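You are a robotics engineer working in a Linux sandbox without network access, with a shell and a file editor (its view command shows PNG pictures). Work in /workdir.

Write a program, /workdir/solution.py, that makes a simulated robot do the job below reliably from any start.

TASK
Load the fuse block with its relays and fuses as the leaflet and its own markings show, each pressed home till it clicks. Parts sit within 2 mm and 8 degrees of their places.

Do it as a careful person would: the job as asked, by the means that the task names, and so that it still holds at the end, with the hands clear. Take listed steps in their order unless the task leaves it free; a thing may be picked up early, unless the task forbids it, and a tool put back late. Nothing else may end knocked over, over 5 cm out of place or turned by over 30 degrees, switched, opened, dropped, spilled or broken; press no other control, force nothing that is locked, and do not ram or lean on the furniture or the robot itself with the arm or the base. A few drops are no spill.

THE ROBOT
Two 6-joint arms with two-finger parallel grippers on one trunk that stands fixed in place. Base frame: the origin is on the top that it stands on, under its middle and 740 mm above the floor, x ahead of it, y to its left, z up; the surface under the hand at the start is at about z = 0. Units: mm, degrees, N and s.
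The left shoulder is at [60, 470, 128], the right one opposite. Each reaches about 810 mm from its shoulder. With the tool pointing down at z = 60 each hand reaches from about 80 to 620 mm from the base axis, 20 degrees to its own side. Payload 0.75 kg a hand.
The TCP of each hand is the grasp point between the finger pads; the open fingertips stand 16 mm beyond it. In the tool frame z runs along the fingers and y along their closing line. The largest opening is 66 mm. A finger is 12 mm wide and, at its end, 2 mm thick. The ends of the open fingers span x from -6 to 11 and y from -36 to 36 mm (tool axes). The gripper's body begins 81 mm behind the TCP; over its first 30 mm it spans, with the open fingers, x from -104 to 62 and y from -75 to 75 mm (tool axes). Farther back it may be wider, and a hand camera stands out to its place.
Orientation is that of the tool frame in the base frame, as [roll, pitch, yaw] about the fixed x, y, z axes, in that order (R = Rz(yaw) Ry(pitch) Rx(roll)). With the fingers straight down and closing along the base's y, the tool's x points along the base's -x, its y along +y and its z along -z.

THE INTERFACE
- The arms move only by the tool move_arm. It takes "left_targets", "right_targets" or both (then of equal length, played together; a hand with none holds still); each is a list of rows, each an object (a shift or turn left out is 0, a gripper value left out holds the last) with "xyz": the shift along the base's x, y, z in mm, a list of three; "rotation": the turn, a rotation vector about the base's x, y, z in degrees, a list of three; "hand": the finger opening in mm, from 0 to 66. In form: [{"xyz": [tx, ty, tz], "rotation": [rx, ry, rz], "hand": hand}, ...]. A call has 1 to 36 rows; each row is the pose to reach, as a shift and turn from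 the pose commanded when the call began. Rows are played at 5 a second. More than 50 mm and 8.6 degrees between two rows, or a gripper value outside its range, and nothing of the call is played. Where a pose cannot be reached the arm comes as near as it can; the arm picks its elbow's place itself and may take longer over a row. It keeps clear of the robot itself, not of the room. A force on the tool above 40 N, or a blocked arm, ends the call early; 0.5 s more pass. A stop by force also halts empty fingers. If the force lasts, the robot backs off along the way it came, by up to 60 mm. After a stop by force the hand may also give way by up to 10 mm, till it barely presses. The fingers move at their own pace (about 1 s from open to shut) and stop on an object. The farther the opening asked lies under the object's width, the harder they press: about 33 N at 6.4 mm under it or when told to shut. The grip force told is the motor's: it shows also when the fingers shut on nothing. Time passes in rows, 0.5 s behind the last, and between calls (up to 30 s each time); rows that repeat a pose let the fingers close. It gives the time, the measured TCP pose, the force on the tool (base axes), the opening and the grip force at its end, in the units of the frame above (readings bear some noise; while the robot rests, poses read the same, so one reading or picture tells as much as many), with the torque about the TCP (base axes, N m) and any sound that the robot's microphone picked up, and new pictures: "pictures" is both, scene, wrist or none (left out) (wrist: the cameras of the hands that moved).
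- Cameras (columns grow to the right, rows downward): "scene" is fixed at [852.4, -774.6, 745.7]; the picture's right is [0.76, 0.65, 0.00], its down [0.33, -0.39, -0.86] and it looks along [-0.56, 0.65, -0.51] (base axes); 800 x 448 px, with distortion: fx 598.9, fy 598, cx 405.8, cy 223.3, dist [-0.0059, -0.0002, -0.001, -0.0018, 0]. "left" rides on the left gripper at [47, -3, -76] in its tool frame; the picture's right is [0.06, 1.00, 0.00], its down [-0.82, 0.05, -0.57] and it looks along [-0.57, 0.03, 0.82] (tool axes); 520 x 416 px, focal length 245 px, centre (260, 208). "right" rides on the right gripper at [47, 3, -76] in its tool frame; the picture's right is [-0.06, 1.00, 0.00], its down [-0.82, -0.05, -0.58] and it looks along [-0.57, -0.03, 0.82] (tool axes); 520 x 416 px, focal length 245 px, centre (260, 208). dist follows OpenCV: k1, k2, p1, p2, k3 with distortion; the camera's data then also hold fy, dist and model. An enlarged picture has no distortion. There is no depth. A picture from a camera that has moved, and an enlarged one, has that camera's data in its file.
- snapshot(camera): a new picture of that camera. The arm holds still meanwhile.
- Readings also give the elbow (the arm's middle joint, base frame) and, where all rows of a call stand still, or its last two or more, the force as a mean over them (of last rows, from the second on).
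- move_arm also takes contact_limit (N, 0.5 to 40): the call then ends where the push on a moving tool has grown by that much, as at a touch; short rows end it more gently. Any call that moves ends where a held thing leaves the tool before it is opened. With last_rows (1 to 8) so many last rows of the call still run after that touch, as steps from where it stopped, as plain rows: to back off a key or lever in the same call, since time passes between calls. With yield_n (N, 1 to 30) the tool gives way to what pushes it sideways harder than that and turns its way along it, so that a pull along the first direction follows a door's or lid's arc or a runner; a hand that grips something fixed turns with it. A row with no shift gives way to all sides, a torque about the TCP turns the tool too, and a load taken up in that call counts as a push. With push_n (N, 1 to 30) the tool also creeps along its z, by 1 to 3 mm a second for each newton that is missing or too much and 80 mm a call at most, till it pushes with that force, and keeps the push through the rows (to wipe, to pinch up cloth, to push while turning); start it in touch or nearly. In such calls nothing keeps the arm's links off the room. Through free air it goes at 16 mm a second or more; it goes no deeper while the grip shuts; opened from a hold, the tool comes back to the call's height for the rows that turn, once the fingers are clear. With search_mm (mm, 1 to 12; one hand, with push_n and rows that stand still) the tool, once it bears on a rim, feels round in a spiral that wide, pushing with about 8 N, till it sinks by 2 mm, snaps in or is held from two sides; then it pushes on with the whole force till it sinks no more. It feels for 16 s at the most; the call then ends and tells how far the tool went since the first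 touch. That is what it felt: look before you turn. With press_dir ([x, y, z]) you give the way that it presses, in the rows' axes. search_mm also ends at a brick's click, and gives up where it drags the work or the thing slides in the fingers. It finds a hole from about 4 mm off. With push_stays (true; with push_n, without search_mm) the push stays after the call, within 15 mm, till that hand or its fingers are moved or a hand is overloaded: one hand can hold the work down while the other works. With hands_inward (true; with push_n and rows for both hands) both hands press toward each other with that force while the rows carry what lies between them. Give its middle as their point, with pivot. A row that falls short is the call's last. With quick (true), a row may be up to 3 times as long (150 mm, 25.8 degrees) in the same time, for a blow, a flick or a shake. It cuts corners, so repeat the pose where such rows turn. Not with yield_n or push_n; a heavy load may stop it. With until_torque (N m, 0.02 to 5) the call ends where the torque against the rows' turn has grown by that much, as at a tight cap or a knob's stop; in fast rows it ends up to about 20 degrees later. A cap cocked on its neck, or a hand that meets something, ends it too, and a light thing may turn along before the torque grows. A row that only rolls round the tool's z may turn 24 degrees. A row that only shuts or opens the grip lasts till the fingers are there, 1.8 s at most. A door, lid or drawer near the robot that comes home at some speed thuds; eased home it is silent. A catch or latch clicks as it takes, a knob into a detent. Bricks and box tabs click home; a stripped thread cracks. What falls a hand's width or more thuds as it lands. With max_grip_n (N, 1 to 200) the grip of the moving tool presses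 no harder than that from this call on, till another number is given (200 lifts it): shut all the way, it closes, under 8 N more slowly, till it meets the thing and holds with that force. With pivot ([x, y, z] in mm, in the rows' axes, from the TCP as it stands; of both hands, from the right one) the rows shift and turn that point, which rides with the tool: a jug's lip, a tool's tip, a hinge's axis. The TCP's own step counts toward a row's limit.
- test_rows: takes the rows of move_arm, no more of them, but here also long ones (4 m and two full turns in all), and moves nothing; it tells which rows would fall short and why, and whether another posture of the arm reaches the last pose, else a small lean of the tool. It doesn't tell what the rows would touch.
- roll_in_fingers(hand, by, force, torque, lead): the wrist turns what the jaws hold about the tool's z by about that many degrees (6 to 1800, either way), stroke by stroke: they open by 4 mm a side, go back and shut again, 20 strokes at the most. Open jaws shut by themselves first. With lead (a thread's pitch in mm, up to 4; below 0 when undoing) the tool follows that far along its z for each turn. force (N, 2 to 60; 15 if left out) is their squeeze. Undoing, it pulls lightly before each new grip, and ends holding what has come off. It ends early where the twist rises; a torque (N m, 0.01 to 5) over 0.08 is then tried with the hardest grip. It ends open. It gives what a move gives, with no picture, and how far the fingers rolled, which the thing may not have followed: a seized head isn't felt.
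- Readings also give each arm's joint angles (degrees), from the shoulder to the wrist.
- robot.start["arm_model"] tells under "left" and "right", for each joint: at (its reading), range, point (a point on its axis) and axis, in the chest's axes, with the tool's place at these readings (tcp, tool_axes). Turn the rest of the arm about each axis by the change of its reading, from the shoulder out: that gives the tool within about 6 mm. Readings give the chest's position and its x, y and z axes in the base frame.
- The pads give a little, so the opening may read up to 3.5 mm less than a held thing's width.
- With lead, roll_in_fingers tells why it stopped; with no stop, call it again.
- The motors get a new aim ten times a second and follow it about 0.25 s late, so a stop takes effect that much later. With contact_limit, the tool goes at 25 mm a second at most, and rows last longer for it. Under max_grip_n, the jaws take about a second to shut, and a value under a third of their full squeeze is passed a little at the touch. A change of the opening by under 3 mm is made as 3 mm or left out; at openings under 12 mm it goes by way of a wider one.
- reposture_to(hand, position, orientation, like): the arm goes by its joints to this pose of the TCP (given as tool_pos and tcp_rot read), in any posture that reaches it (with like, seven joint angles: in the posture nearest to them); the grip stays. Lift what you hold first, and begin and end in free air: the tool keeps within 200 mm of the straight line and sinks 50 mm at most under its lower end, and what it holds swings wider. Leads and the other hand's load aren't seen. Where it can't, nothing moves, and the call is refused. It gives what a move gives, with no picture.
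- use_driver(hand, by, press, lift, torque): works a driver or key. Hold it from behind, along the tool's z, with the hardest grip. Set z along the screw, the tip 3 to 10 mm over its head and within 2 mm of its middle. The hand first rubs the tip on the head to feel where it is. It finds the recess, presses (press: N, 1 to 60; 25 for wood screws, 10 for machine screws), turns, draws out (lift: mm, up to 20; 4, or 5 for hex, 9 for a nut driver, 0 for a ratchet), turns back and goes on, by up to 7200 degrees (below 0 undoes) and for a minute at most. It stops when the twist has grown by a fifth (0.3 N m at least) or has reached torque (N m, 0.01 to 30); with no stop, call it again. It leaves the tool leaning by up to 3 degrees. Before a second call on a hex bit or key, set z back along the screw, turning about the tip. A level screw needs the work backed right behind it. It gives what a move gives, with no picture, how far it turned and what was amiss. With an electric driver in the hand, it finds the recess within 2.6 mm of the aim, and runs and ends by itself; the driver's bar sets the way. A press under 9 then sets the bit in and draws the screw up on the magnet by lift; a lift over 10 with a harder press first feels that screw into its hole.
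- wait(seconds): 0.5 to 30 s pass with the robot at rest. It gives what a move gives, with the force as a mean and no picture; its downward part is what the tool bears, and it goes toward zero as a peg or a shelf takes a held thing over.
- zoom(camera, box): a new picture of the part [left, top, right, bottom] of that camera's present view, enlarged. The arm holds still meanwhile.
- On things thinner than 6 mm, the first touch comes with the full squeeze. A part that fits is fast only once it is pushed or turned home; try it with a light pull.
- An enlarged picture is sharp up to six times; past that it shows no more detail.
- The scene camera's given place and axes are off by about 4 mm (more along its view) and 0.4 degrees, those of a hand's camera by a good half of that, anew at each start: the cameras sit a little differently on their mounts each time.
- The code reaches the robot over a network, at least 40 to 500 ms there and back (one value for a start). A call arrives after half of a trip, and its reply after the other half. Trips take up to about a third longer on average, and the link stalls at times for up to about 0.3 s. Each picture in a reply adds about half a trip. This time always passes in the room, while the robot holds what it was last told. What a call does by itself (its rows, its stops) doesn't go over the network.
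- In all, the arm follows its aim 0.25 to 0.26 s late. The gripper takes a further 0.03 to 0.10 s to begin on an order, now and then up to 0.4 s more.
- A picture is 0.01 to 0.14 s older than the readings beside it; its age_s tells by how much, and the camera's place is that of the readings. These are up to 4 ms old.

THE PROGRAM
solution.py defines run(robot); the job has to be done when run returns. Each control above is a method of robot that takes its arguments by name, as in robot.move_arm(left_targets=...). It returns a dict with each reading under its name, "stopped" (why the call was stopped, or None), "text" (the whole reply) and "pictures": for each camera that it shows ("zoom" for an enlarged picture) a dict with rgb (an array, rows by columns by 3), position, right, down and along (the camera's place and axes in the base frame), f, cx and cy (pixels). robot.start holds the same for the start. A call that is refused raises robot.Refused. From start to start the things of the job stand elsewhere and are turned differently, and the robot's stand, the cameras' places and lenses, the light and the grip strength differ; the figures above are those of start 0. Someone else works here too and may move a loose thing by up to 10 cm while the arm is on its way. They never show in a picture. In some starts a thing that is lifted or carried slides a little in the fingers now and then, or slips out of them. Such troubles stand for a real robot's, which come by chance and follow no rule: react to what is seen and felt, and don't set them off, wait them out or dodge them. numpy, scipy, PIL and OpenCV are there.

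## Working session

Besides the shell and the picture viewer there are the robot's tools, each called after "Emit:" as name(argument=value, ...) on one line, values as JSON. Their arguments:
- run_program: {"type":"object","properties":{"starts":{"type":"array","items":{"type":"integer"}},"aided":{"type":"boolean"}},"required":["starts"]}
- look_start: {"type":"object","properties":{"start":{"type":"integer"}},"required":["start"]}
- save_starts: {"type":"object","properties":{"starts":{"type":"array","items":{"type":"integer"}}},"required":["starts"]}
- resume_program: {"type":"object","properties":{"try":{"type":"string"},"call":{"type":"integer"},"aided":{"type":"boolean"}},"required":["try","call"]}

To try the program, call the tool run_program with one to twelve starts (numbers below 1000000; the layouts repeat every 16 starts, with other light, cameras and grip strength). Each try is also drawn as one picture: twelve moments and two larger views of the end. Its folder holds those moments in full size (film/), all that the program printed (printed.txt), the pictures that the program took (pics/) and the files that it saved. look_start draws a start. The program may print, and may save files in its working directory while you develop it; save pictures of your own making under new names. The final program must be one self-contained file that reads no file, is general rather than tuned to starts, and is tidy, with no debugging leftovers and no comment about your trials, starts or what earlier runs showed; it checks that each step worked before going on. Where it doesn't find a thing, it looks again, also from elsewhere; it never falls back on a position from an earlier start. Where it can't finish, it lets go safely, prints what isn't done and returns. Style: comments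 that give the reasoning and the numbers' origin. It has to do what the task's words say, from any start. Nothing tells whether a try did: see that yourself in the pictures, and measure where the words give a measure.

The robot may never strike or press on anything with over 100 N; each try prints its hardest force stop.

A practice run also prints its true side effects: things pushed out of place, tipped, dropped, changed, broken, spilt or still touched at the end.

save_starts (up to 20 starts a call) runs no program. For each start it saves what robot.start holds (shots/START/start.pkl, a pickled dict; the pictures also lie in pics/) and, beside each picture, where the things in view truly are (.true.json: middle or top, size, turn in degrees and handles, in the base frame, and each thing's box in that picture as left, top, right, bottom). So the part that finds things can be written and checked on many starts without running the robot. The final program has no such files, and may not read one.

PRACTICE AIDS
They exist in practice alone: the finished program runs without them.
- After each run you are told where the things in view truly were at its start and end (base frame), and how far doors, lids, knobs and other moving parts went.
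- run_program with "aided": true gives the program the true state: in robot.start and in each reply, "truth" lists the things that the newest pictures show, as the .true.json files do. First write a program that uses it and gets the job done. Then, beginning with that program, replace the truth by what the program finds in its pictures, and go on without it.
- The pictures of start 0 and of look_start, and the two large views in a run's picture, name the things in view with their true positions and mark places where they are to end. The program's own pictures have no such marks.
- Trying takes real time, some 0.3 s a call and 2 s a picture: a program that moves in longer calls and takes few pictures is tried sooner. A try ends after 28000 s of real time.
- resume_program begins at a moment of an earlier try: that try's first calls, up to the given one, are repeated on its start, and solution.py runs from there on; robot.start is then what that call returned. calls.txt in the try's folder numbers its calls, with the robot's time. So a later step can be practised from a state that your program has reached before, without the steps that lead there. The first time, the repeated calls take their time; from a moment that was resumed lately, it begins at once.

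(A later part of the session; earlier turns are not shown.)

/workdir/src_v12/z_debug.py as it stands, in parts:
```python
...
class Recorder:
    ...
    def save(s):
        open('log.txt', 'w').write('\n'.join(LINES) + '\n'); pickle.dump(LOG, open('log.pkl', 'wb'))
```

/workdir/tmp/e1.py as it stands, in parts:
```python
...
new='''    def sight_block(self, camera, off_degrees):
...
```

```bash
cd /workdir && sed -n 860,1290p solution.py
```

```text
            self.play([q + newtons * give] * 4)
            if self.robot.clicked or self.halted or self.force[2] > 34:
                break
        self.play([self.q] * 2)

    def look(self, point=None, radius=None):
        """A picture from the hand's camera; with a point, enlarged round it."""
        if point is None:
            return View(self.robot.snapshot(camera=self.side)['pictures'][self.side])
        box = View(self.robot.start['pictures'][self.side]).box(inv(self.camera()), point, radius)
        return View(self.robot.zoom(camera=self.side, box=box)['pictures']['zoom'])


# ---------------------------------------------------------------------- planning

# The gripper's body in the tool's frame: the camera's arm, the fingers' rail and the camera's front edge.
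BODY = np.array([(x, y, z) for x in np.linspace(-104, 62, 9) for y in (-35, -12, 12, 35) for z in (-81, -111)]
                + [(x, y, -81) for x in (-35, -12, 12, 35) for y in (-75, -55, 55, 75)]
                + [(65, y, -63) for y in (-22, 0, 22)])
PAD = np.array([(x, 0, z) for x in np.arange(-5.5, 6) for z in np.arange(-3.5, TIP)])  # a point to each square mm
LEAST_AREA = 45  # a third of the usual grip still holds a few grams
# The tool's turns in a part's frame, each with its tilt off the part's axis: with the fingers on two
# opposite sides of the part, or on its two ends, for one that lies along a wall.
GRIPS = ([(tilt, turn('z', roll) @ turn('x', 180) @ turn('y', -tilt))
          for roll in (0, 180, 90, 270) for tilt in range(-180, 180, 2)]
         + [(90, turn('z', roll) @ turn('x', end)) for roll in range(0, 360, 10) for end in (90, -90)])
SPOTS = np.array([(u, v, 0.) for v in (-165, -235) for u in range(-360, 361, 60)]  # bare bench: before the block
                 + [(u, v, 0.) for u in (-460, -400, 400, 460) for v in range(-60, 181, 60)])  # and beyond the trays

# grip: the tool's pose in the part's frame.  goal: the part's pose afterwards; None to tumble it.
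Transfer = namedtuple('Transfer', 'arm grip opening goal')


def finger_points(*gaps):
    """The fingers' outline in the tool's frame: 12 mm wide, 2 mm thick at the end, then thicker."""
    return np.array([(x, side * (gap / 2 + out), TIP - back) for gap in gaps for x in (-6, 6) for side in (-1, 1)
                     for back in (0, 4, 8, 16, 24, 32) for out in (0, 2 + .3 * back)])


def pad_area(kind, grip):
    """How many square mm of a pad bear on the part's body."""
    return (abs(apply(grip, PAD) + [0, 0, kind.body / 2]) < np.array([*kind.size[:2], kind.body]) / 2).all(1).sum()


def lean(T):
    """How far the fingers are from pointing straight down, in degrees."""
    return np.degrees(np.arccos(np.clip(-T[2, 2], -1, 1)))


class Bench:
    """What stands where, and which grips that leaves room for."""

    def __init__(self, arms):
        self.arms = arms
        self.loose = {}  # for each socket, its part's pose, while it is known and in no hand
        self.unread = set()  # the sockets whose parts were last found by their outline alone
        self.tumbled_at = []  # the places where such parts were laid down
        self.colours = {part: COLOURS[part.colour] for part in PARTS}  # until they are seen in this light
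        self.pockets = []  # (kind, pose) of the pockets in which parts were found
        self.done = set()
        self.failed = []  # (arm, tool pose) of the grips that did not work
        self.leaflet = LEAFLET
        self.spare = 15  # kept between the robot and a hand at a lying part, whose place is 10 mm uncertain

    def note(self, part, T, colour):
        """Takes in a part that was read in a tray, unless one is known to be there; pockets are 40 apart."""
        socket = next((s for s in SOCKETS if s.part == part and s not in self.done and s not in self.loose), None)
        if socket is None or any(np.hypot(*(T - other)[:2, 3]) < 22 for other in self.loose.values()):
            return
        self.forget(T)
        self.loose[socket], self.colours[part] = T, colour
        self.pockets.append((part.kind, T))

    def forget(self, pocket):
        self.pockets = [(kind, P) for kind, P in self.pockets if np.hypot(*(P - pocket)[:2, 3]) > 22]

    def parts(self):
        return [*((s.part, seat(s)) for s in self.done), *((s.part, T) for s, T in self.loose.items())]

    def tops(self, points, margin=0):
        """The height of what stands under each point."""
        spans = [corners(part.kind, T) for part, T in self.parts()]
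        B = np.array([*FIXTURES,
                      *((0, self.leaflet + back + 200, LEAFLET_END, 200, 20 + 2 * back) for back in range(0, 140, 10)),
                      *((*P.mean(0)[:2], *np.ptp(P, axis=0)[:2] / 2, P[:, 2].max()) for P in spans)])
        return ((abs(np.array(points)[:, None, :2] - B[:, :2]) < B[:, 2:4] + margin).all(2) * B[:, 4]).max(1)

    def floor(self, point, margin=0):
        """The height of what a part at this point lies on; none lies on the leaflet."""
        return self.tops([point], margin)[0] if point[1] + margin < self.leaflet else 0

    def room(self, T, points, margin):
        P = apply(T, points)
        return (P[:, 2] - self.tops(P, margin)).min()

    def allows(self, arm, T, spare=20, opening=66):
        """Whether the arm can come down to the tool pose T, the last 25 mm straight."""
        return (max(arm.stretch(T), arm.stretch(shift(0, 0, 25) @ T)) < STRETCH - 6
                and arm.clear_of_robot(apply(T, np.vstack([BODY, finger_points(opening)])), spare)
                and self.room(T, BODY, 8) > 3
                and all(arm.posture(P) is not None for P in (T, arm.within_reach(at_height(T, max(T[2, 3], 130))))))

    def rested(self, kind, T, eye):
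        """A lying part's pose, slid along the line of sight, where it is 8 mm uncertain, onto what is under it."""
        P, sight = corners(kind, T), T[:3, 3] - eye
        gap = P[:, 2].min() - self.floor(P.mean(0))
        return shift(*sight * -gap / sight[2]) @ T if abs(gap) < 8 and not standing(T) else T

    def fit_grip(self, kind, R, ends):
        """The deepest grip with the turn R that suits the part's poses at both ends, and the fingers' opening."""
        width = abs(R[:3, 1]) @ kind.size
        # Next to a wall the fingers may have room only off the part's middle.
        depths, asides = kind.body * np.array([.5, .25, .75, .1, .9]), [0]
        if abs(R[2, 1]) > .5:  # by its ends
            depths, asides = [width / 2], [0, -6, 6]
        if any(map(standing, ends)):
            # The fingers cross the part's axis half way down the grip, so that a push does not turn it.
            depth = (kind.stored - TRAY_TOP - 4.5 - 6 * np.sin(np.radians(lean(R)))) / 2
            depths = [depth] if all(map(standing, ends)) else [depth, depth + 3, depth + 6]
        for opening in (min(width + 20, 66), width + 12, width + 7):
            found, fingers = [], finger_points(width, opening)
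            for depth, aside in product(depths, asides):
                grip = shift(0, 0, -depth) @ R @ shift(aside, 0, 10 - TIP)
                # A standing part leaves the fingertips 4.5 mm to spare; beside a lying one they all but touch.
                lack = max(((4.5 if standing(T) else 1) - self.room(T @ grip, fingers, 1)) / -(T @ grip)[2, 2] for T in ends)
                grip = grip @ shift(0, 0, -max(lack, 0))
                # A finger that leans sideways may still cross a neighbour, and would hook it in its hollow.
                free = all(self.room(T @ grip, fingers, 1 + 12 * abs((T @ grip)[2, 1])) > 0 for T in ends)
                found.append((pad_area(kind, grip) * free, grip))
            area, grip = max(found, key=lambda f: f[0])
            if area > LEAST_AREA:
                return grip, opening
        return None, None

    def transfers(self, kind, source, goal, inserting=False):
        """The ways to bring a part from source to goal with one grip, the most upright first."""
        ends, ranked = [T for T in (source, goal) if T is not None], []
        for tilt, R in GRIPS:
            steepest = max(lean(T @ R) for T in ends)
            for arm in self.arms if steepest < 56 else ():
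                # At a socket the camera is on the shoulder's side, whence it sees the deck and the part's top.
                if inserting and not (-22 < tilt and angle(R, arm.down(tilt)) < 1):
                    continue
                blind = not -110 < tilt <= 50  # the camera does not see the part's top
                if goal is None:  # leaning back now, the hand can tumble it farther
                    cost = steepest + abs(20 - np.degrees(np.arcsin((source @ R)[2, 0]))) * 2
                elif blind and standing(goal):
                    continue
                else:
                    cost = steepest ** 2 / 30 + 8 * (arm.shoulder()[0] * source[0, 3] < 0) + 40 * blind
                stretch = max(arm.stretch(T @ R) for T in ends)
                if stretch > STRETCH + 30:
                    continue
                cost += max(stretch - 555, 0) ** 2 / 100  # over its last 40 mm the arm is ever harder to steer
                for other, T in self.failed:  # neither that grip again, nor soon one with its closing line
                    if np.linalg.norm((T - source)[:3, 3]) < 40:
                        cost += 30 * (other is arm and angle(T, source @ R) < 7) + 15 * (abs(T[:, 1] @ source @ R[:, 1]) > .9)
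                ranked.append((cost, arm, R))
        for _, arm, R in sorted(ranked, key=lambda r: r[0]):
            grip, opening = self.fit_grip(kind, R, ends)
            if opening and all(self.allows(arm, T @ grip, 0 if standing(source) else self.spare, opening) for T in ends):
                yield Transfer(arm, grip, opening, goal)

    def direct(self, socket, source):
        return self.transfers(socket.part.kind, source, seat(socket), inserting=True)

    def empty_pockets(self, kind):
        """The poses in which a part of this kind could be stood in a pocket, the right way round first."""
        empty = [P for k, P in self.pockets
                 if k == kind and all(np.hypot(*(P - T)[:2, 3]) > 30 for T in self.loose.values())]
        turns = (0, 90, 270, 180) if kind.size[0] == kind.size[1] else (0, 180)
        return [P @ turn('z', yaw) for yaw in turns for P in empty]

    def bare_spots(self, point, distance=0):
        """Places on the bench where a hand has room all round; first those so far from the point."""
        spots = [p for p, ahead in zip(SPOTS, apply(self.arms[0].block, SPOTS))
                 if ahead[0] > 110 and apart(ahead, (0, 0)) > 200 and self.tops([p], 40)[0] == 0
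                 and all(apart(p, arm.shoulder()) > 230 for arm in self.arms)]
        return sorted(spots, key=lambda p: abs(apart(p, point) - distance))

    def lying_poses(self, kind, source):
        """Poses on the bare bench to which a part can be carried, on the side on which it lies now."""
        sides = sorted(ON_ITS_SIDES, key=lambda R: -R[2, :3] @ source[2, :3])[:1 if abs(source[2, 2]) < .7 else 4]
        return [at_height(shift(*p) @ turn('z', yaw) @ R @ shift(0, 0, kind.body / 2), abs(R[2, :3]) @ kind.size / 2)
                for p in self.bare_spots(source[:3, 3]) for R in sides for yaw in range(0, 360, 45)]

    def routes(self, socket, source):
        """The first moves by which a part can come to its socket, those of the shortest routes first."""
        kind, self.leaflet = socket.part.kind, LEAFLET
        if abs(source[0, 3]) < LEAFLET_END:  # then the leaflet stands farther back than the part lies
            self.leaflet = max(LEAFLET, corners(kind, source)[:, 1].max() + 20)
        if socket in self.unread:  # its blades may be at either end
            yield from self.transfers(kind._replace(size=(*kind.size[:2], 2 * kind.size[2] - kind.body)), source, None)
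            return
        if source[2, 2] > .75:
            yield from self.direct(socket, source)
        pockets = [P for P in self.empty_pockets(kind) if not standing(source) or angle(P, source) > 45
                   or np.linalg.norm((P - source)[:3, 3]) > 15]
        leans = [next((lean(way.grip) for way in self.direct(socket, P)), 90) for P in pockets]
        if min(leans, default=90) == 90:  # the socket itself is blocked
            return
        by_pocket = (way for i in np.argsort(leans, kind='stable') for way in self.transfers(kind, source, pockets[i]))
        by_bench = self.by_bench(kind, source, pockets)
        # To stand a lying part up the hand leans by 45 degrees, which takes the open bench.
        crowded = not standing(source) and self.tops([middle_of(kind, source)], 35)[0] > 0
        for ways in (by_bench, by_pocket) if crowded else (by_pocket, by_bench):
            yield from ways

    def by_bench(self, kind, source, pockets):
        for lying in self.lying_poses(kind, source) if any(self.transfers(kind, source, None)) else ():
            if any(self.transfers(kind, source, lying)) and any(any(self.transfers(kind, lying, P)) for P in pockets):
                yield from self.transfers(kind, source, lying)

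    def next_of(self, waiting, arm):
        """Which of these sockets to load now: one whose part leaves room for the others.  The arm at work
        goes on if it can, with its farthest socket, so that its camera hangs over empty ones."""
        def first_way(socket):
            source = self.loose.pop(socket)
            way = next(self.direct(socket, source), None)
            self.loose[socket] = source
            return way

        ways = {s: first_way(s) for s in waiting if s in self.loose}
        ready = sorted((s for s in ways if ways[s]),
                       key=lambda s: (ways[s].arm is not arm, s.u * np.sign(ways[s].arm.shoulder()[0])))
        for socket in ready:
            self.done.add(socket)
            harmless = all(first_way(other) for other in ready if other != socket)
            self.done.remove(socket)
            if harmless:
                return socket
        return (ready or waiting)[0]


# ------------------------------------------------------ getting about and finding

CLEAR = 88  # all that hangs from a hand travels at this height, 15 over the seated relays
GOOD_FACE = .75  # the right word explains over 0.85 of the contrast
GOOD_OUTLINE = .62  # a lying part correlates by 0.9, one with its blades up by 0.7, other patches by under 0.6


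class Scout:
    """Moves the arms over the bench and finds out where things are."""

    def __init__(self, robot):
        self.robot = robot
        self.arms = [Arm(robot, 'left'), Arm(robot, 'right')]
        self.arm = None  # the one that is at work
        self.bench = Bench(self.arms)

    def use(self, arm):
        """Only one arm works at a time, so that they cannot meet.  With None, both rest."""
        if arm is not self.arm:
            if self.arm is not None:
                self.arm.park()
            self.arm = arm
            if arm is not None:
                arm.anchor()

    def travel(self, T, hand=None):
        """Goes over everything to T, or to above it."""
        arm = self.arm
        hanging = 38 if arm.holds() else TIP  # a held relay's blades end 38 mm under the TCP
        height = CLEAR + max(hanging, *(-(BODY @ P[2, :3]).min() for P in (arm.tool(), T)))
        arm.rise(height)
        posture = arm.posture(T)
        if posture is not None and (abs(posture - arm.q).max() > 1.75 or angle(arm.tool(), T) > 75):
            arm.swing(arm.inverse(arm.aloft(T), posture))
            arm.move(arm.aloft(T), at_height(T, max(T[2, 3], height)), hand=hand)
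        else:
            here = arm.tool()
            arm.move(at_height(here, max(here[2, 3], height)), at_height(T, max(T[2, 3], height)), hand=hand)

    def overlook(self, point, distance, arms=None):
        """Brings the point into the upper third of a hand's picture, which the fingers leave free.
        Tells whether an arm gets there."""
        for arm in arms or sorted(self.arms, key=lambda arm: np.linalg.norm(arm.shoulder() - point)):
            sight = apply(arm.mount, np.array([0, -.41, .91]) * distance)
            for tilt in (*range(0, 61, 5), -10, -20, -30):
                T = shift(*point) @ arm.down(tilt) @ shift(*-sight)
                if self.bench.allows(arm, at_height(T, max(T[2, 3], CLEAR + TIP))):
                    self.use(arm)
                    self.travel(T, hand=66)
                    return True
        return False

    # ---- the block

    def sight_block(self, camera, off_degrees):
        """The block's pose in the base frame, if this camera shows it.  Its axes may be so far off."""
        whole = View(self.robot.snapshot(camera=camera)['pictures'][camera])
        middle, eye = (250, 0), shift(*whole.given[:3, 3])  # the middle of the bench that both arms reach

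        def enlarged(point, radius):
            box = whole.box(inv(whole.given), point, radius)
            return View(self.robot.zoom(camera=camera, box=box)['pictures']['zoom'])

        for guess in search_block(enlarged((*middle, DECK), 260), middle, 280):
            view = enlarged(apply(guess, DECK_MIDDLE), 130)
            T, letters = fit_deck(view, rough_deck(view, inv(view.given) @ guess), 10, off_degrees)
            if letters >= 12:  # a wrong guess gets next to none of the 45
                block = view.given @ T
                levelling = pose(aligned(block, 2)[:3, :3] @ block[:3, :3].T)  # any slant is the camera's
                return at_height(eye @ levelling @ inv(eye) @ block, 0)
        return None

    def lookouts(self):
        """Takes each hand to a few places high over the bench, first that of the arm nearer the scene camera."""
        eye = self.robot.start['pictures']['scene']['position']
        for arm in sorted(self.arms, key=lambda arm: apart(arm.shoulder(), eye)):
            self.use(arm)
            side = np.sign(arm.shoulder()[1])
            for x, y in ((170, 100), (300, 80), (200, -20), (330, 400)):
                arm.move(shift(x, y * side, 245) @ turn('z', 90 * side) @ turn('x', 180), hand=66)
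                yield arm

    def find_block(self):
        """The block's pose in the base frame.  The scene camera tells it best, but an arm may stand in its way."""
        sightings = chain([self.sight_block('scene', 1)],
                          (self.sight_block('scene', 1) for _ in self.lookouts()),
                          (self.sight_block(arm.side, 4) for arm in self.lookouts()))
        for block in sightings:
            if block is not None:
                return block
        raise Trouble('the fuse block was not found')

    def see_block(self, rough=False):
        """Corrects the arm's idea of its pose by a picture of the deck, and tells whether it could."""
        arm = self.arm
        view, T = arm.look(), inv(arm.camera())
        aside = [T @ shift(u, v, 0) for u in (-10, 0, 10) for v in (-10, 0, 10) if u or v]
        # Guesses, and how many letters have to agree; from a guess that lies aside, two may do so by chance.
        rounds = [([rough_deck(view, T)], 10)] if rough else [([T], 2), (aside, 3)]
        off = (15, 4) if rough else (3, .7)
        for guesses, least in rounds:
            T, letters = max((fit_deck(view, guess, *off) for guess in guesses), key=lambda fit: fit[1])
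            if letters >= least:
                arm.learn(inv(T))
                return True
        return False

    def calibrate(self, arm):
        """Two good views of the deck, from two postures."""
        side, good = np.sign(arm.shoulder()[0]), 0
        for u, v, distance in ((50, -15, 210), (80, -15, 170), (20, -30, 200), (60, -45, 190), (90, 0, 220), (0, 0, 180)):
            good += self.overlook((side * u, v, DECK), distance, [arm]) and self.see_block(rough=True)
            if good == 2:
                return
        raise Trouble(f'the {arm.side} camera could not read the block')

    # ---- the parts

    def survey(self, tray):
        """Reads the parts that stand in a tray, half of it to a picture."""
        if not self.overlook((*tray, 38), 190):
            return
        found = []
        for middle in np.add(tray, [(0, -55), (0, 55)]):
            found += spot_parts(self.arm.look((*middle, 38), 70), inv(self.arm.camera()), middle, (70, 75))
        for _, part, T, colour in sorted(found, key=lambda f: -f[0]):
            self.bench.note(part, T, colour)

    def measure(self, part, T, reach, slant=1.):
        """A part's pose, from a close picture of where it should be; None if it isn't there."""
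        view, camera = self.arm.look(T[:3, 3], 16 + reach), self.arm.camera()
        # Its turn about the upright is open by 5 degrees, its slant by the given figure.
        spread = np.r_[8, 8, 8, np.maximum(5 * abs(T[2, :3]), slant)]
        seen, share = read_face(view, match_face(view, [inv(camera) @ T], part, reach, reach / 2), part, spread)
        return camera @ seen if share > GOOD_FACE else None

    def look_for(self, part, *where):
        """A picture in which the parts that are accounted for have lost their colours, and its T."""
        view, T, known = self.arm.look(*where), inv(self.arm.camera()), self.bench.parts()
        if dull(part) or part.colour == 'yellow':  # the brass in the cartridges' sockets would mislead
            known += [(s.part, at_height(seat(s), CARTRIDGE.mouth)) for s in SOCKETS if s.part.kind == CARTRIDGE]
        for other, P in known:
            view.paint_out(T, corners(other.kind, P, 3))
        return view, T

    def scan(self, part, middle):
        """Points near middle at which the part may lie, by its colour, as (score, point)."""
        if not self.overlook(middle, 240):
            return []
        view, T = self.look_for(part)
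        width, colour = part.kind.size[1], self.bench.colours[part]
        # Its middle is about 10 mm over what it lies on: the bench, a tray or the deck.
        spots = [spot for z in (10, 30, 50) for spot in spot_colour(view, T, width, colour, (*middle[:2], z), woody(part))]
        if dull(part):  # on a tray only its blades stand out, and half as much as a body would
            spots += [(2 * score, p) for score, p in spot_colour(view, T, 4, COLOURS['brass'], (*middle[:2], 30))]
        return [(score, p) for score, p in spots if abs(self.bench.floor(p, -4) + 10 - p[2]) < 12]

    def outline(self, part, point):
        """How well a patch near the point has the part's colour and outline, and a pose that fits it."""
        # By the leaflet or the trunk there is room only for a look from the block's side.
        if not any(self.overlook(point - (0, aside * np.sign(point[1]), 0), 170) for aside in (0, 30, 60, 90)):
            return 0, None
        view, T = self.look_for(part, point, 50)
        for _ in range(2):  # what it lies on is known only once its place is
            floor = (*point[:2], self.bench.floor(point))
            score, P = match_outline(view, T, part, self.bench.colours[part], floor, dull(part) and floor[2] > 10)
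            point = middle_of(part.kind, P)
        return score, P

    def read_at(self, part, point, reach, expected):
        """The part's pose if its lettering shows within reach of the point.  Tried are the expected poses, the
        level ones, and leaning ones that face the camera within 30 degrees, as they do from one side or other."""
        view, camera = self.arm.look(point, reach + 22), self.arm.camera()
        frontal = pose(Rot.align_vectors([camera[:3, 3] - point], [(0, 0, 1)])[0].as_matrix())
        leans = [frontal] + [frontal @ turn('z', side) @ turn('x', 30) for side in range(0, 360, 60)]
        turns = [R for yaw in (turn('z', yaw) for yaw in range(0, 360, 8))
                 for R in (yaw, *(yaw @ side for side in ON_ITS_SIDES), *(leaning @ yaw for leaning in leans))]
        poses = [inv(camera) @ T for T in expected + [shift(*point) @ R @ shift(0, 0, part.kind.body / 2) for R in turns]]
        matches = match_face(view, [T for T in poses if facing(T) > .25], part, reach, 5 + reach / 3)
        # The same word, or one much like it, also stands on the deck and on other parts.  A match has to keep
        # away from these; by the camera's whole error if it reads the same, and the same way round.
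        words = np.array([(u, v, DECK, 6, 18 if text == part.text else 6) for text, u, v in LABELS]
                         + [(*apply(P, (0, other.lift, 0)), 14, 14) for other, P in self.bench.parts()])
        pixels = view.project(inv(camera), words[:, :3])
        matches = [(score, T) for score, T in matches
                   if (apart(pixels, view.project(T, (0, part.lift, 0))) * T[2, 3] / view.f
                       > words[:, 4 if (camera @ T)[0, 0] > .8 else 3]).all()]
        seen, share = read_face(view, matches, part, (10, 10, 10, 8, 8, 8))
        middle = middle_of(part.kind, camera @ seen)
        buried = middle[2] < self.bench.floor(middle, -10) - 10
        return camera @ seen if share > .82 and not buried else None

    def viewpoints(self, point):
        """Takes a camera to six sides of the point in turn, as far as the arms reach."""
        unseen = list(range(0, 360, 60))
        for arm in sorted(self.arms, key=lambda arm: arm is not self.arm):
            views = []
```

```bash
cd /workdir && sed -n 1290,1711p solution.py
```

```text
            views = []
            for yaw in unseen:
                # From 90 mm aside the point shows between the open fingers.
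                T = at_height(shift(*point) @ turn('z', yaw) @ shift(90, 0, 0) @ turn('x', 180), CLEAR + TIP)
                if self.bench.allows(arm, T) and self.bench.room(T, finger_points(66), 10) > 10:
                    views.append((arm.posture(T)[5], yaw, T))
            for _, yaw, T in sorted(views, key=lambda v: v[0]):
                self.use(arm)
                self.travel(T, hand=66)
                unseen.remove(yaw)
                if apart(point, DECK_MIDDLE) < 200:
                    self.see_block(rough=True)
                yield arm.camera()[:3, 3]

    def walk_round(self, part, point, reach):
        """The part's pose if it can be read near the point from any side."""
        sightings = []
        for eye in self.viewpoints(point):
            found = self.read_at(part, point, reach, sightings)
            if found is not None:
                # One picture leaves open which way a leaning top is tipped; a second from elsewhere tells.
                both = [self.bench.rested(part.kind, settled(P), eye) for P in (found, twin(found, eye))]
                sure = [P for P in both if any(angle(P, other) < 15 for other in sightings)]
                sightings = sorted(sure or sightings + both, key=lambda P: not level(P))
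                if sure:
                    break
        return sightings[0] if sightings else None

    def examine(self, socket, point, reach):
        """Notes the pose of the socket's part if it is near the point."""
        part = socket.part
        score, shape = self.outline(part, point)
        # Where the hand itself has laid a part, a poorer likeness is enough.
        likely = score > GOOD_OUTLINE - .12 * any(apart(point, p) < 45 for p in self.bench.tumbled_at)
        if likely:
            point = middle_of(part.kind, shape)
        found = self.walk_round(part, point, reach)
        if found is not None:
            # With the wrist rolled round, the camera is up to 10 mm off; the view from above is truer.
            better = (point - middle_of(part.kind, found)) * (score > .8)
            self.bench.loose[socket] = shift(*better[:2], 0) @ found if np.hypot(*better[:2]) < 16 else found
        elif likely:
            self.bench.loose[socket] = shape
            self.bench.unread.add(socket)

    def check_lean(self, socket):
        """A part that fell back into its pocket may lean there by 20 degrees, yet pass for upright from above."""
        upright = self.bench.loose.pop(socket)
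        found = self.walk_round(socket.part, middle_of(socket.part.kind, upright), 14)
        if found is None or angle(found, upright) > 45:
            found = upright
        self.bench.loose[socket] = shift(*(upright - found)[:2, 3], 0) @ found

    def search_by_colour(self, socket, middles):
        """Follows up the six likeliest patches that show round these points."""
        tried = []
        for _, point in sorted((spot for p in middles for spot in self.scan(socket.part, p)), key=lambda s: -s[0]):
            if socket not in self.bench.loose and len(tried) < 6 and all(apart(point, p) > 20 for p in tried):
                tried.append(point)
                self.examine(socket, point, 14)

    def search(self, socket, hint):
        """Finds the socket's part: in a tray, round the hint where it was lost, then all over the bench."""
        bench = self.bench
        bench.unread.discard(socket)
        for tray in TRAYS:
            if socket not in bench.loose and (hint is None or apart(hint, tray) < 160):
                self.survey(tray)
        if socket in bench.loose:
            return self.check_lean(socket)
        # On a tray a white part shows by its lettering alone, and so does a black one on the block.
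        if hint is not None and bench.floor(hint, 15) > 0:
            self.examine(socket, np.r_[hint[:2], min(bench.floor(hint, 15), CUBE.mouth) + 12], 32)
        # A picture covers 110 mm along u and 400 along v, and a part may bounce by 160.
        if socket not in bench.loose and hint is not None:
            self.search_by_colour(socket, np.r_[hint[:2], 10] + [(-110, 0, 0), (0, 50, 0), (0, -50, 0), (110, 0, 0)])
        if socket not in bench.loose:
            self.search_by_colour(socket, [(u, v, 10) for v in (0, -200) for u in range(-440, 441, 110)])
        if socket not in bench.loose:
            raise Trouble('it was not found')


# ----------------------------------------------------------------------- the job

class Job(Scout):
    """Handles the parts, one at a time."""

    def __init__(self, robot):
        super().__init__(robot)
        self.hold = None  # the held part's pose in the tool's frame, where it is known
        self.jammed = set()  # the sockets whose parts have to come out again

    def plan(self, socket, source):
        for transfer in self.bench.routes(socket, source):
            self.use(transfer.arm)
            transfer = transfer._replace(grip=self.arm.centred(transfer.grip))
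            if not any(self.arm.meets_robot(T @ transfer.grip) for T in (source, transfer.goal) if T is not None):
                return transfer
        self.bench.loose[socket] = source
        raise Trouble('no arm can take it where it lies')

    def pick(self, part, source, transfer):
        """Takes the part up, after checking in close pictures that the fingers are round it."""
        arm, grip, opening, goal = transfer
        self.bench.failed.append((arm, source @ grip))  # until it has worked
        # A lying part may be only 9 mm high, so there the fingertips go on down till they touch.
        bottom, leeway = (0, .25) if standing(source) else (-3, 1.3)
        self.travel(shift(0, 0, 25) @ above(source @ grip, 35), hand=opening)
        arm.move(above(source @ grip, 35), step=15)
        for attempt in range(8):
            if goal is not None and facing(inv(arm.camera()) @ source) > .15:
                seen = self.measure(part, source, 12 if attempt == 0 else 5, 1 if level(source) else 5)
                if seen is None and attempt == 0:
                    raise Trouble('it is not where it was seen')
                source = source if seen is None else settled(seen)
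            high = (arm.tool() - source @ grip)[2, 3]
            miss = np.r_[(arm.tool() - above(source @ grip, high))[:2, 3], high]
            closing = arm.tool()[:2, 1]
            if high < 3 and not standing(source):  # a wall may hold the hand aside, but the fingers are round it
                miss[:2] -= miss[:2] @ closing * closing
            if abs(miss).max() < 1.8 + leeway * attempt and abs(miss[:2] @ closing) < 1.5 + .2 * attempt:
                break
            # The fingertips pass the top only when they are well in line.
            height = bottom if np.hypot(*miss[:2]) < (2.5 if high > 12 else 5) and high < 28 else 24
            arm.move(above(source @ grip, height), step=6, contact_limit=20)
            high = (arm.tool() - source @ grip)[2, 3]
            if arm.halted and high > 4:  # a fingertip has landed on something, so this is the deepest grip
                grip = inv(source) @ above(source @ grip, high)
                if pad_area(part.kind, grip) < LEAST_AREA / 2:
                    raise Trouble('something is in the way of the fingers')
        else:
            if goal is not None:
                raise Trouble('the fingers could not be brought round it')
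        self.hold = None if goal is None else inv(arm.tool()) @ source
        gently = not (standing(source) and level(source))  # out of its pocket, a finger may shut against a wall
        arm.fingers(0, 14 if gently else 200)
        for _ in range(3):
            if gently and arm.gap > abs(grip[:3, 1]) @ part.kind.size + 3:  # a fingertip has caught on a pocket's edge
                arm.move(shift(0, 0, 2) @ arm.tool(), step=1)
        if not (self.gripped(part.kind) if goal is not None and standing(goal) else arm.holds()):
            arm.fingers(opening)
            raise Trouble('the fingers did not close on it')
        self.bench.failed.pop()
        if not arm.off_centre and not gently:
            self.measure_held(part)
        arm.move(shift(0, 0, 20) @ arm.tool(), step=8)
        if gently:
            arm.fingers(0)
        if not arm.holds():
            raise Trouble('it did not come up with the hand')

    def gripped(self, kind):
        return abs(self.arm.gap + 1 - abs(self.hold[1, :2]) @ kind.size[:2]) < 3  # the pads give by about 1 mm

    def measure_held(self, part):
        """Brings the hold up to date, and tells whether it could.  The pads leave a part
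        free only to slide between them and to turn about their closing line."""
        arm = self.arm
        if not self.gripped(part.kind):
            self.hold = None
            raise Trouble('it slipped in the fingers')
        view = arm.look(apply(arm.tool(), self.hold[:3, 3]), 24)
        square = aligned(self.hold, 1)
        closing = abs(square[1, :3]) > .5
        spread = np.r_[np.where(closing, 3, 6), np.where(closing, 8, .4)]
        for swings, drops, reach in (((0,), (0,), 5), (range(-48, 49, 6), (0, 12), 12)):
            guesses = [inv(arm.mount) @ shift(0, 0, 8) @ turn('y', swing) @ shift(0, 0, -8) @ square @ shift(0, 0, -drop)
                       for swing in swings for drop in drops]
            matches = match_face(view, [T for T in guesses if facing(T) > .05], part, reach, reach / 2)
            seen, share = read_face(view, matches, part, spread)
            if share > .85:
                break
        if share > GOOD_FACE:
            self.hold = arm.mount @ seen
            arm.off_centre.append(np.clip(self.hold[1, 3], -6, 6))
        return share > GOOD_FACE

    def check_hold(self, part):
        """As measure_held, which may fail only where the camera grazes the part's top."""
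        if not self.measure_held(part) and facing(inv(self.arm.mount) @ self.hold) > .3:
            self.hold = None
            raise Trouble('its top no longer shows between the fingers')

    def tips(self, kind, goal):
        """Where the held part's lower end is, from where it is to be."""
        end = (0, 0, -kind.size[2])
        return apply(self.arm.tool() @ self.hold, end) - apply(goal, end)

    def align(self, part, expected, seen=None):
        """Brings the part's lower end 4 mm over an opening, whose chamfer catches 1 mm to each side.
        Unless the opening itself has been seen, the hand takes its bearings from the deck."""
        entry = expected if seen is None else seen
        for attempt in range(8):
            if seen is None:
                self.see_block()
            self.check_hold(part)
            if self.bench.room(expected @ inv(self.hold), BODY, 5) < 8:  # it has yet to sink so far
                raise Trouble('it slid so far that the hand has no room')
            miss = self.tips(part.kind, entry)
            if np.hypot(*miss[:2]) < .8 + .15 * attempt and miss[2] < 7:
                return
            height = 4 if miss[2] < 25 and np.hypot(*miss[:2]) < 5 else 18
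            self.arm.move(shift(0, 0, height) @ entry @ inv(self.hold), step=8)
        if np.linalg.norm(self.tips(part.kind, entry) - (0, 0, 4)) > 4:
            raise Trouble('it could not be brought over the opening')

    def release(self, opening):
        """The aim stays put while the fingers open: 5 N are enough to draw a fuse out again."""
        self.arm.fingers(opening)
        self.arm.move(shift(0, 0, 22) @ self.arm.tool(), step=8)

    # ---- into the socket

    def insert(self, socket):
        """Starts the held part in its socket and pushes."""
        arm, part, kind = self.arm, socket.part, socket.part.kind
        entry = at_height(seat(socket), kind.mouth + kind.size[2])
        self.travel(entry @ inv(self.hold))
        self.robot.clicked = False
        for _ in range(4):
            self.align(part, entry)
            arm.push_down(kind.push, search_mm=3)
            if self.robot.clicked or self.press_held(part, entry):
                return
            arm.move(shift(0, 0, 6 - self.tips(kind, entry)[2]) @ arm.tool(), step=8)
        raise Trouble('its blades did not find the slots')

    def press_held(self, part, entry):
        """Presses the held part home if its blades are in the slots, and tells whether they are.
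        The push has slid them 1.5 mm to the slots' far end, and a part that leans by 4 degrees does
        not click.  So they are eased back to the middle, and the hand presses from straight over them."""
        arm, depth = self.arm, self.tips(part.kind, entry)[2]
        arm.move(shift(0, 0, depth + 2) @ entry @ inv(self.hold), step=3)
        for _ in range(3):
            self.see_block()
            self.measure_held(part)
            tips = self.tips(part.kind, entry)
            if tips[2] > -1.5 or np.hypot(*tips[:2]) > 3:
                return False
            arm.press(shift(*tips[:2], min(tips[2], depth)) @ entry @ inv(self.hold))
            if self.robot.clicked:
                break
        return True

    def press_top(self, socket):
        """Presses a started part home with the shut fingertips, which cannot jam it sideways."""
        arm = self.arm
        R = arm.tool()[:3, :3]
        edge = np.clip(23 * R[2, 0], -4, 4)  # brings their lower edge near its middle
        top = arm.centred(seat(socket) @ pose(R) @ shift(edge, 0, -TIP))
        arm.move(shift(0, 0, 30) @ top)
        arm.fingers(0)
        for height in (14, 9):
            arm.move(shift(0, 0, height) @ top, step=8)
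            self.see_block()
        arm.move(top, step=3)
        arm.press(top)
        arm.move(shift(0, 0, 22) @ arm.tool(), step=8)
        arm.fingers(socket.part.kind.size[1] + 15)

    def make_sure(self, socket):
        """From just above a part in its socket: presses it until it has clicked and is seen to be down."""
        clicked_before = False
        for presses_left in (2, 1, 0):
            self.see_block()
            seen = self.measure(socket.part, shift(0, 0, 2) @ seat(socket), 8, slant=2)
            if seen is None or not in_socket(socket, seen):
                raise Trouble('it does not stand in its socket')
            proud = (seen - seat(socket))[2, 3]
            # Before the click it stands 3 mm proud, and the camera tells that within 1.3 mm.
            if proud < 2.3 and self.robot.clicked or proud < 1.5 and clicked_before:
                return
            if presses_left:
                clicked_before, self.robot.clicked = clicked_before or self.robot.clicked, False
                self.press_top(socket)
        self.jammed.add(socket)
        raise Trouble('it would not click home')

    # ---- anywhere else, to take it afresh

    def stand(self, part, pocket):
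        """Stands the held part in an empty pocket; gives its pose there."""
        arm, kind = self.arm, part.kind
        # From just over the other parts, the pocket is brought 30 degrees up the picture, past the held part.
        over = at_height(pocket, CUBE.stored + 8 + kind.size[2]) @ inv(self.hold)
        camera, mouth = over @ arm.mount, np.r_[pocket[:2, 3], TRAY_TOP]
        ray, way = (camera @ turn('x', 30))[:3, 2], mouth - camera[:3, 3]
        aside = shift(*(way - ray * way[2] / ray[2])) @ over
        self.travel(aside)
        arm.move(aside, step=15)
        view = arm.look(mouth, 44)
        entry = at_height(find_pocket(view, inv(arm.camera()), kind, pocket), TRAY_TOP + kind.size[2])
        arm.move(at_height(entry @ inv(self.hold), over[2, 3]), step=15)
        self.align(part, at_height(pocket, entry[2, 3]), entry)
        for _ in range(2):  # the blades go in first, then the body
            arm.push_down(9, search_mm=5)
            tips = self.tips(kind, entry)
            if tips[2] < kind.stored - entry[2, 3] + 2:
                break
        if tips[2] > (kind.stored - entry[2, 3]) / 2 or np.hypot(*tips[:2]) > 12:
            self.bench.forget(pocket)
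            raise Trouble('it did not go into the pocket')
        placed = arm.tool() @ self.hold
        self.release(arm.gap + 10)
        return at_height(aligned(placed, 2), kind.stored)

    def lay_down(self, T):
        """Lowers the held part from 12 mm over the tool pose T till it touches, and lets it go."""
        self.travel(T)
        self.arm.move(shift(0, 0, 12) @ T, step=10)
        self.arm.push_down(3, rows=10)
        self.release(min(self.arm.gap + 16, 66))

    def tumble(self):
        """Lays down a part whose lettering is hidden, with the hand far over, so that it falls on a side."""
        arm = self.arm
        for spot in self.bench.bare_spots(arm.shoulder(), 380):  # there the arm can look from all sides
            for yaw in (0, 45, -45, 90, -90):
                T = shift(*spot[:2], 26) @ turn('z', yaw) @ arm.down(50)
                if self.bench.allows(arm, T) and not arm.meets_robot(T):
                    self.bench.tumbled_at.append(spot)
                    return self.lay_down(T)
        raise Trouble('there is no room to lay it down')

    def put_down(self, socket, goal):
        """Frees the hand: at the goal, or without one in a pocket or on the bench."""
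        arm, part = self.arm, socket.part
        if goal is None and self.hold is not None:
            goal = next((P for P in self.bench.empty_pockets(part.kind)
                         if lean(P @ inv(self.hold)) < 56 and self.bench.allows(arm, P @ inv(self.hold))), None)
        if goal is None:
            self.tumble()
        elif standing(goal):
            self.bench.loose[socket] = self.stand(part, goal)
        else:
            self.lay_down(goal @ inv(self.hold))
            self.bench.loose[socket] = goal

    # ---- all of it

    def advance(self, socket, source):
        """Takes the part one move toward its seat.  Most need only one."""
        part, self.robot.clicked = socket.part, False
        transfer = self.plan(socket, source)
        if in_socket(socket, source) and socket not in self.jammed:
            self.travel(source @ transfer.grip, hand=transfer.opening)
            self.arm.move(shift(0, 0, 22) @ source @ transfer.grip, step=10)
        else:
            self.pick(part, source, transfer)
            self.jammed.discard(socket)
            if transfer.goal is None or not in_socket(socket, transfer.goal):
                return self.put_down(socket, transfer.goal)
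            self.insert(socket)
            self.release(part.kind.size[1] + 15)
        self.make_sure(socket)
        self.bench.done.add(socket)

    def attempt(self, socket, step, *arguments):
        """Takes a step, and tells whether it worked out."""
        try:
            step(socket, *arguments)
            return True
        except (Trouble, self.robot.Refused) as trouble:
            print(f'{name(socket.part)}: {trouble}')
            return False

    def load(self, sockets):
        """Loads these sockets.  After each move the hand is empty, and a part that got away is looked for
        at once, so that the hands can keep clear of it.  A lying part takes up to three moves."""
        bench, patience = self.bench, dict.fromkeys(sockets, 9)
        while waiting := [s for s in sockets if s not in bench.done and patience[s] > 0]:
            socket, hint = bench.next_of(waiting, self.arm), None
            if socket in bench.loose:
                patience[socket] -= 1 if self.attempt(socket, self.advance, bench.loose.pop(socket)) else 2
                for _ in range(3):
                    if self.arm.holds() and not self.attempt(socket, self.put_down, None):
                        self.hold = None  # so that it goes on the bench
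                if self.arm.holds():
                    raise Trouble('the hand could not be freed')
                hint = self.arm.tool()[:3, 3]
            if socket not in bench.done and socket not in bench.loose and not self.attempt(socket, self.search, hint):
                patience[socket] = 0

    def run(self):
        for arm in (*self.arms, None):  # out of the scene camera's view
            self.use(arm)
        block = self.find_block()
        for arm in self.arms:
            arm.block = block
        for arm in sorted(self.arms, key=lambda arm: -arm.shoulder()[0]):
            self.calibrate(arm)
        for tray in TRAYS[::-1]:
            self.survey(tray)
        for kind in STEPS:
            self.load([s for s in SOCKETS if s.part.kind == kind])
        # With the trays empty, a part that fell among others may lie free.  So what is left is looked
        # for afresh, and now the hand may go as near to the robot's foot as the robot lets it.
        self.bench.loose.clear()
        self.bench.spare = 0
        self.load(SOCKETS)

    def let_go(self):
        """Lowers a part that is still held till it rests on whatever is under it, 80 mm to a call."""
        if self.arm is not None and self.arm.holds():
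            for _ in range(int(self.arm.tool()[2, 3] / 80) + 1):
                self.arm.push_down(3, rows=25)
            self.release(min(self.arm.gap + 10, 66))

    def withdraw(self):
        self.use(None)


def run(robot):
    job = Job(Listening(robot))
    for stage in (job.run, job.let_go, job.withdraw):
        try:
            stage()
        except (Trouble, robot.Refused) as trouble:
            print(trouble)
    for socket in SOCKETS:
        if socket not in job.bench.done:
            print(f'Not done: the {name(socket.part)} is not home in its socket.')
```

```bash
cd /workdir && for d in runs/062_*; do echo "== $d"; cat $d/printed.txt; echo "clicks: $(grep -ci click $d/calls.txt)"; done; ls runs/062_start124 runs/062_start124/film; grep -nE "open\(|truth|pickle|imwrite|\.save\(|np\.load|import os" solution.py; ls tmp/*.py | head -80
```

```text
== runs/062_start124
clicks: 0
== runs/062_start125
clicks: 0
== runs/062_start126
clicks: 0
== runs/062_start127
clicks: 0
== runs/062_start128
pink cartridge fuse 30: it slipped out of the fingers
green cartridge fuse 40: it slipped out of the fingers
clicks: 0
== runs/062_start129
clicks: 0
== runs/062_start130
clicks: 0
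== runs/062_start131
clicks: 0
== runs/062_start132
clicks: 0
== runs/062_start133
clicks: 0
== runs/062_start134
green micro relay FOG: it is not where it was seen
clicks: 0
== runs/062_start135
clicks: 0
runs/062_start124:
calls.txt
film
film.png
pics
printed.txt
solution.py

runs/062_start124/film:
00_0s.png
01_24s.png
02_59s.png
03_84s.png
04_128s.png
05_164s.png
06_249s.png
07_318s.png
08_393s.png
09_488s.png
10_667s.png
11_777s.png
tmp/an1.py
tmp/an2.py
tmp/an3.py
tmp/an4.py
tmp/an5.py
tmp/an6.py
tmp/ba.py
tmp/ba2.py
tmp/badheld.py
tmp/bl.py
tmp/bl2.py
tmp/body.py
tmp/br1.py
tmp/br2.py
tmp/br3.py
tmp/brown_collect.py
tmp/brown_eval.py
tmp/cal.py
tmp/calls.py
tmp/cams.py
tmp/clk.py
tmp/clut.py
tmp/col.py
tmp/coll_brass.py
tmp/dr.py
tmp/e1.py
tmp/e2.py
tmp/e3.py
tmp/e4.py
tmp/e5.py
tmp/e6.py
tmp/e7.py
tmp/ev3.py
tmp/evalheld.py
tmp/evalheld2.py
tmp/fb.py
tmp/fit2.py
tmp/fit3.py
tmp/fl.py
tmp/font.py
tmp/h4.py
tmp/held.py
tmp/held2.py
tmp/hy.py
tmp/kv.py
tmp/lastpics.py
tmp/lay.py
tmp/leaf.py
tmp/loop.py
tmp/loop2.py
tmp/loop3.py
tmp/map.py
tmp/mont.py
tmp/mv.py
tmp/near.py
tmp/o2.py
tmp/o3.py
tmp/o4.py
tmp/o5.py
tmp/o6.py
tmp/off.py
tmp/off2.py
tmp/off3.py
tmp/ol.py
tmp/ol_collect.py
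tmp/ol_eval.py
tmp/ol_eval2.py
tmp/ol_one.py
tmp/ol_show.py
tmp/old_job.py
tmp/orb.py
tmp/ortho.py
tmp/p244.py
tmp/p94.py
tmp/p94b.py
tmp/pf.py
tmp/pics.py
tmp/pk.py
tmp/pk2.py
tmp/pk3.py
```

```bash
cd /workdir && sed -n 100,106p runs/062_start124/calls.txt | cut -c1-200; python -c "
from PIL import Image
import glob
for d in sorted(glob.glob('runs/062_*'))[:2]:
    print(Image.open(d+'/film.png').size, Image.open(sorted(glob.glob(d+'/film/*'))[-1]).size)
"; for d in runs/062_*; do cmp $d/solution.py solution.py; done
```

```text
100 146.6 s move_arm
101 147.4 s reposture_to
102 148.5 s move_arm
103 148.6 s snapshot
104 148.8 s zoom
105 150.4 s move_arm
106 151.8 s move_arm
(1280, 1000) (640, 400)
(1280, 1000) (640, 400)
```

View /workdir/runs/062_start128/film.png

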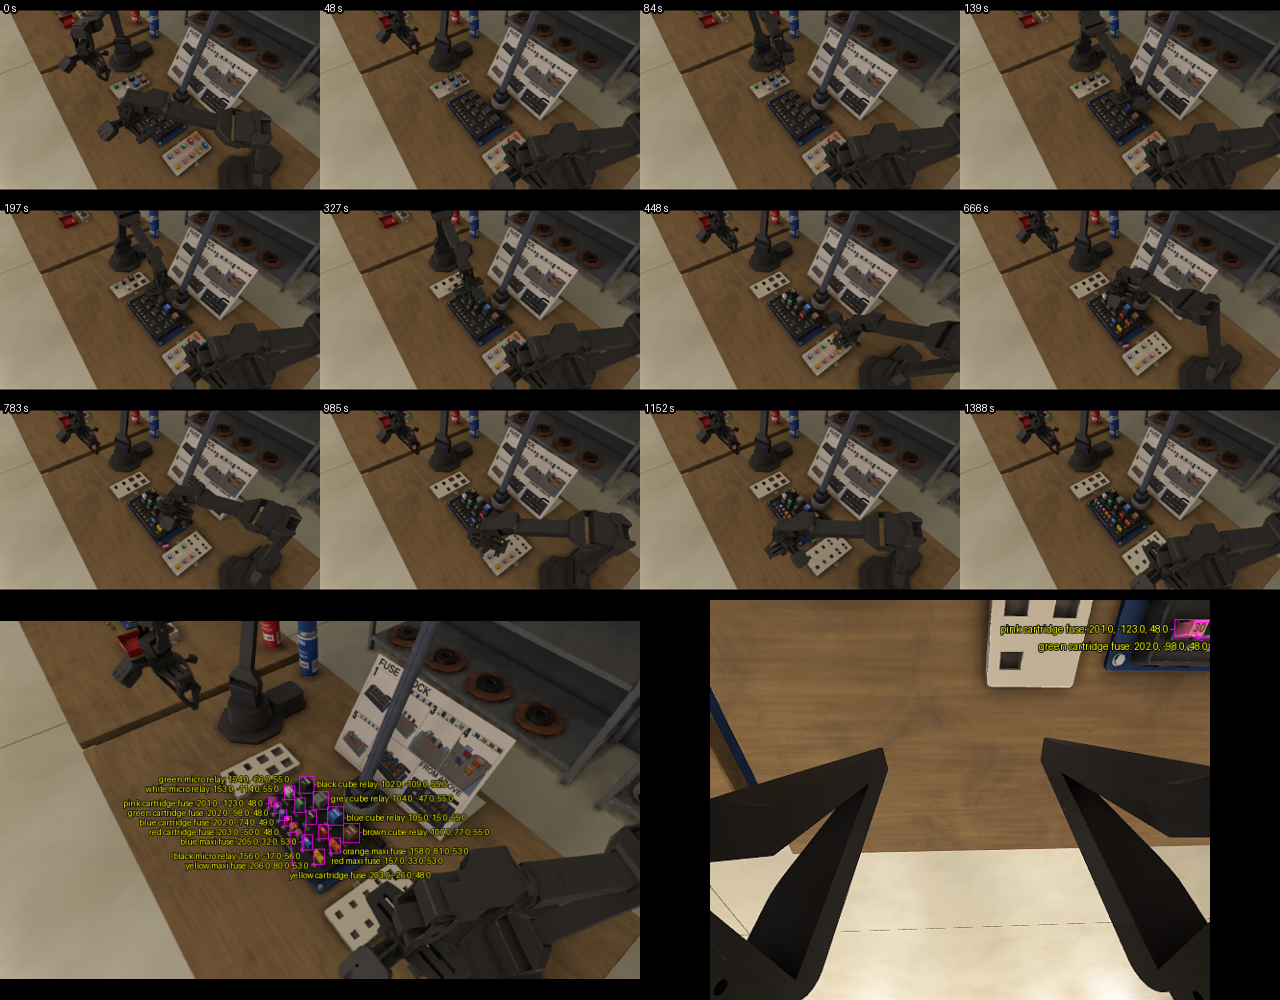

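```bash
cd /workdir && python -c "
from PIL import Image, ImageDraw
import glob, os
fs = sorted([f for f in glob.glob('runs/062_start128/pics/*.png') if f.endswith('_left.png') or f.endswith('_right.png')], key=lambda f:int(os.path.basename(f).split('_')[0]))
print(len(fs))
fs = fs[-40::2]
M = Image.new('RGB',(5*416,4*333))
for i,f in enumerate(fs):
    im = Image.open(f).convert('RGB').resize((416,333)); ImageDraw.Draw(im).text((4,4),os.path.basename(f),fill=(255,255,0))
    M.paste(im,((i%5)*416,(i//5)*333))
M.save('tmp/s128_end.png')
"
```

```text
112
```

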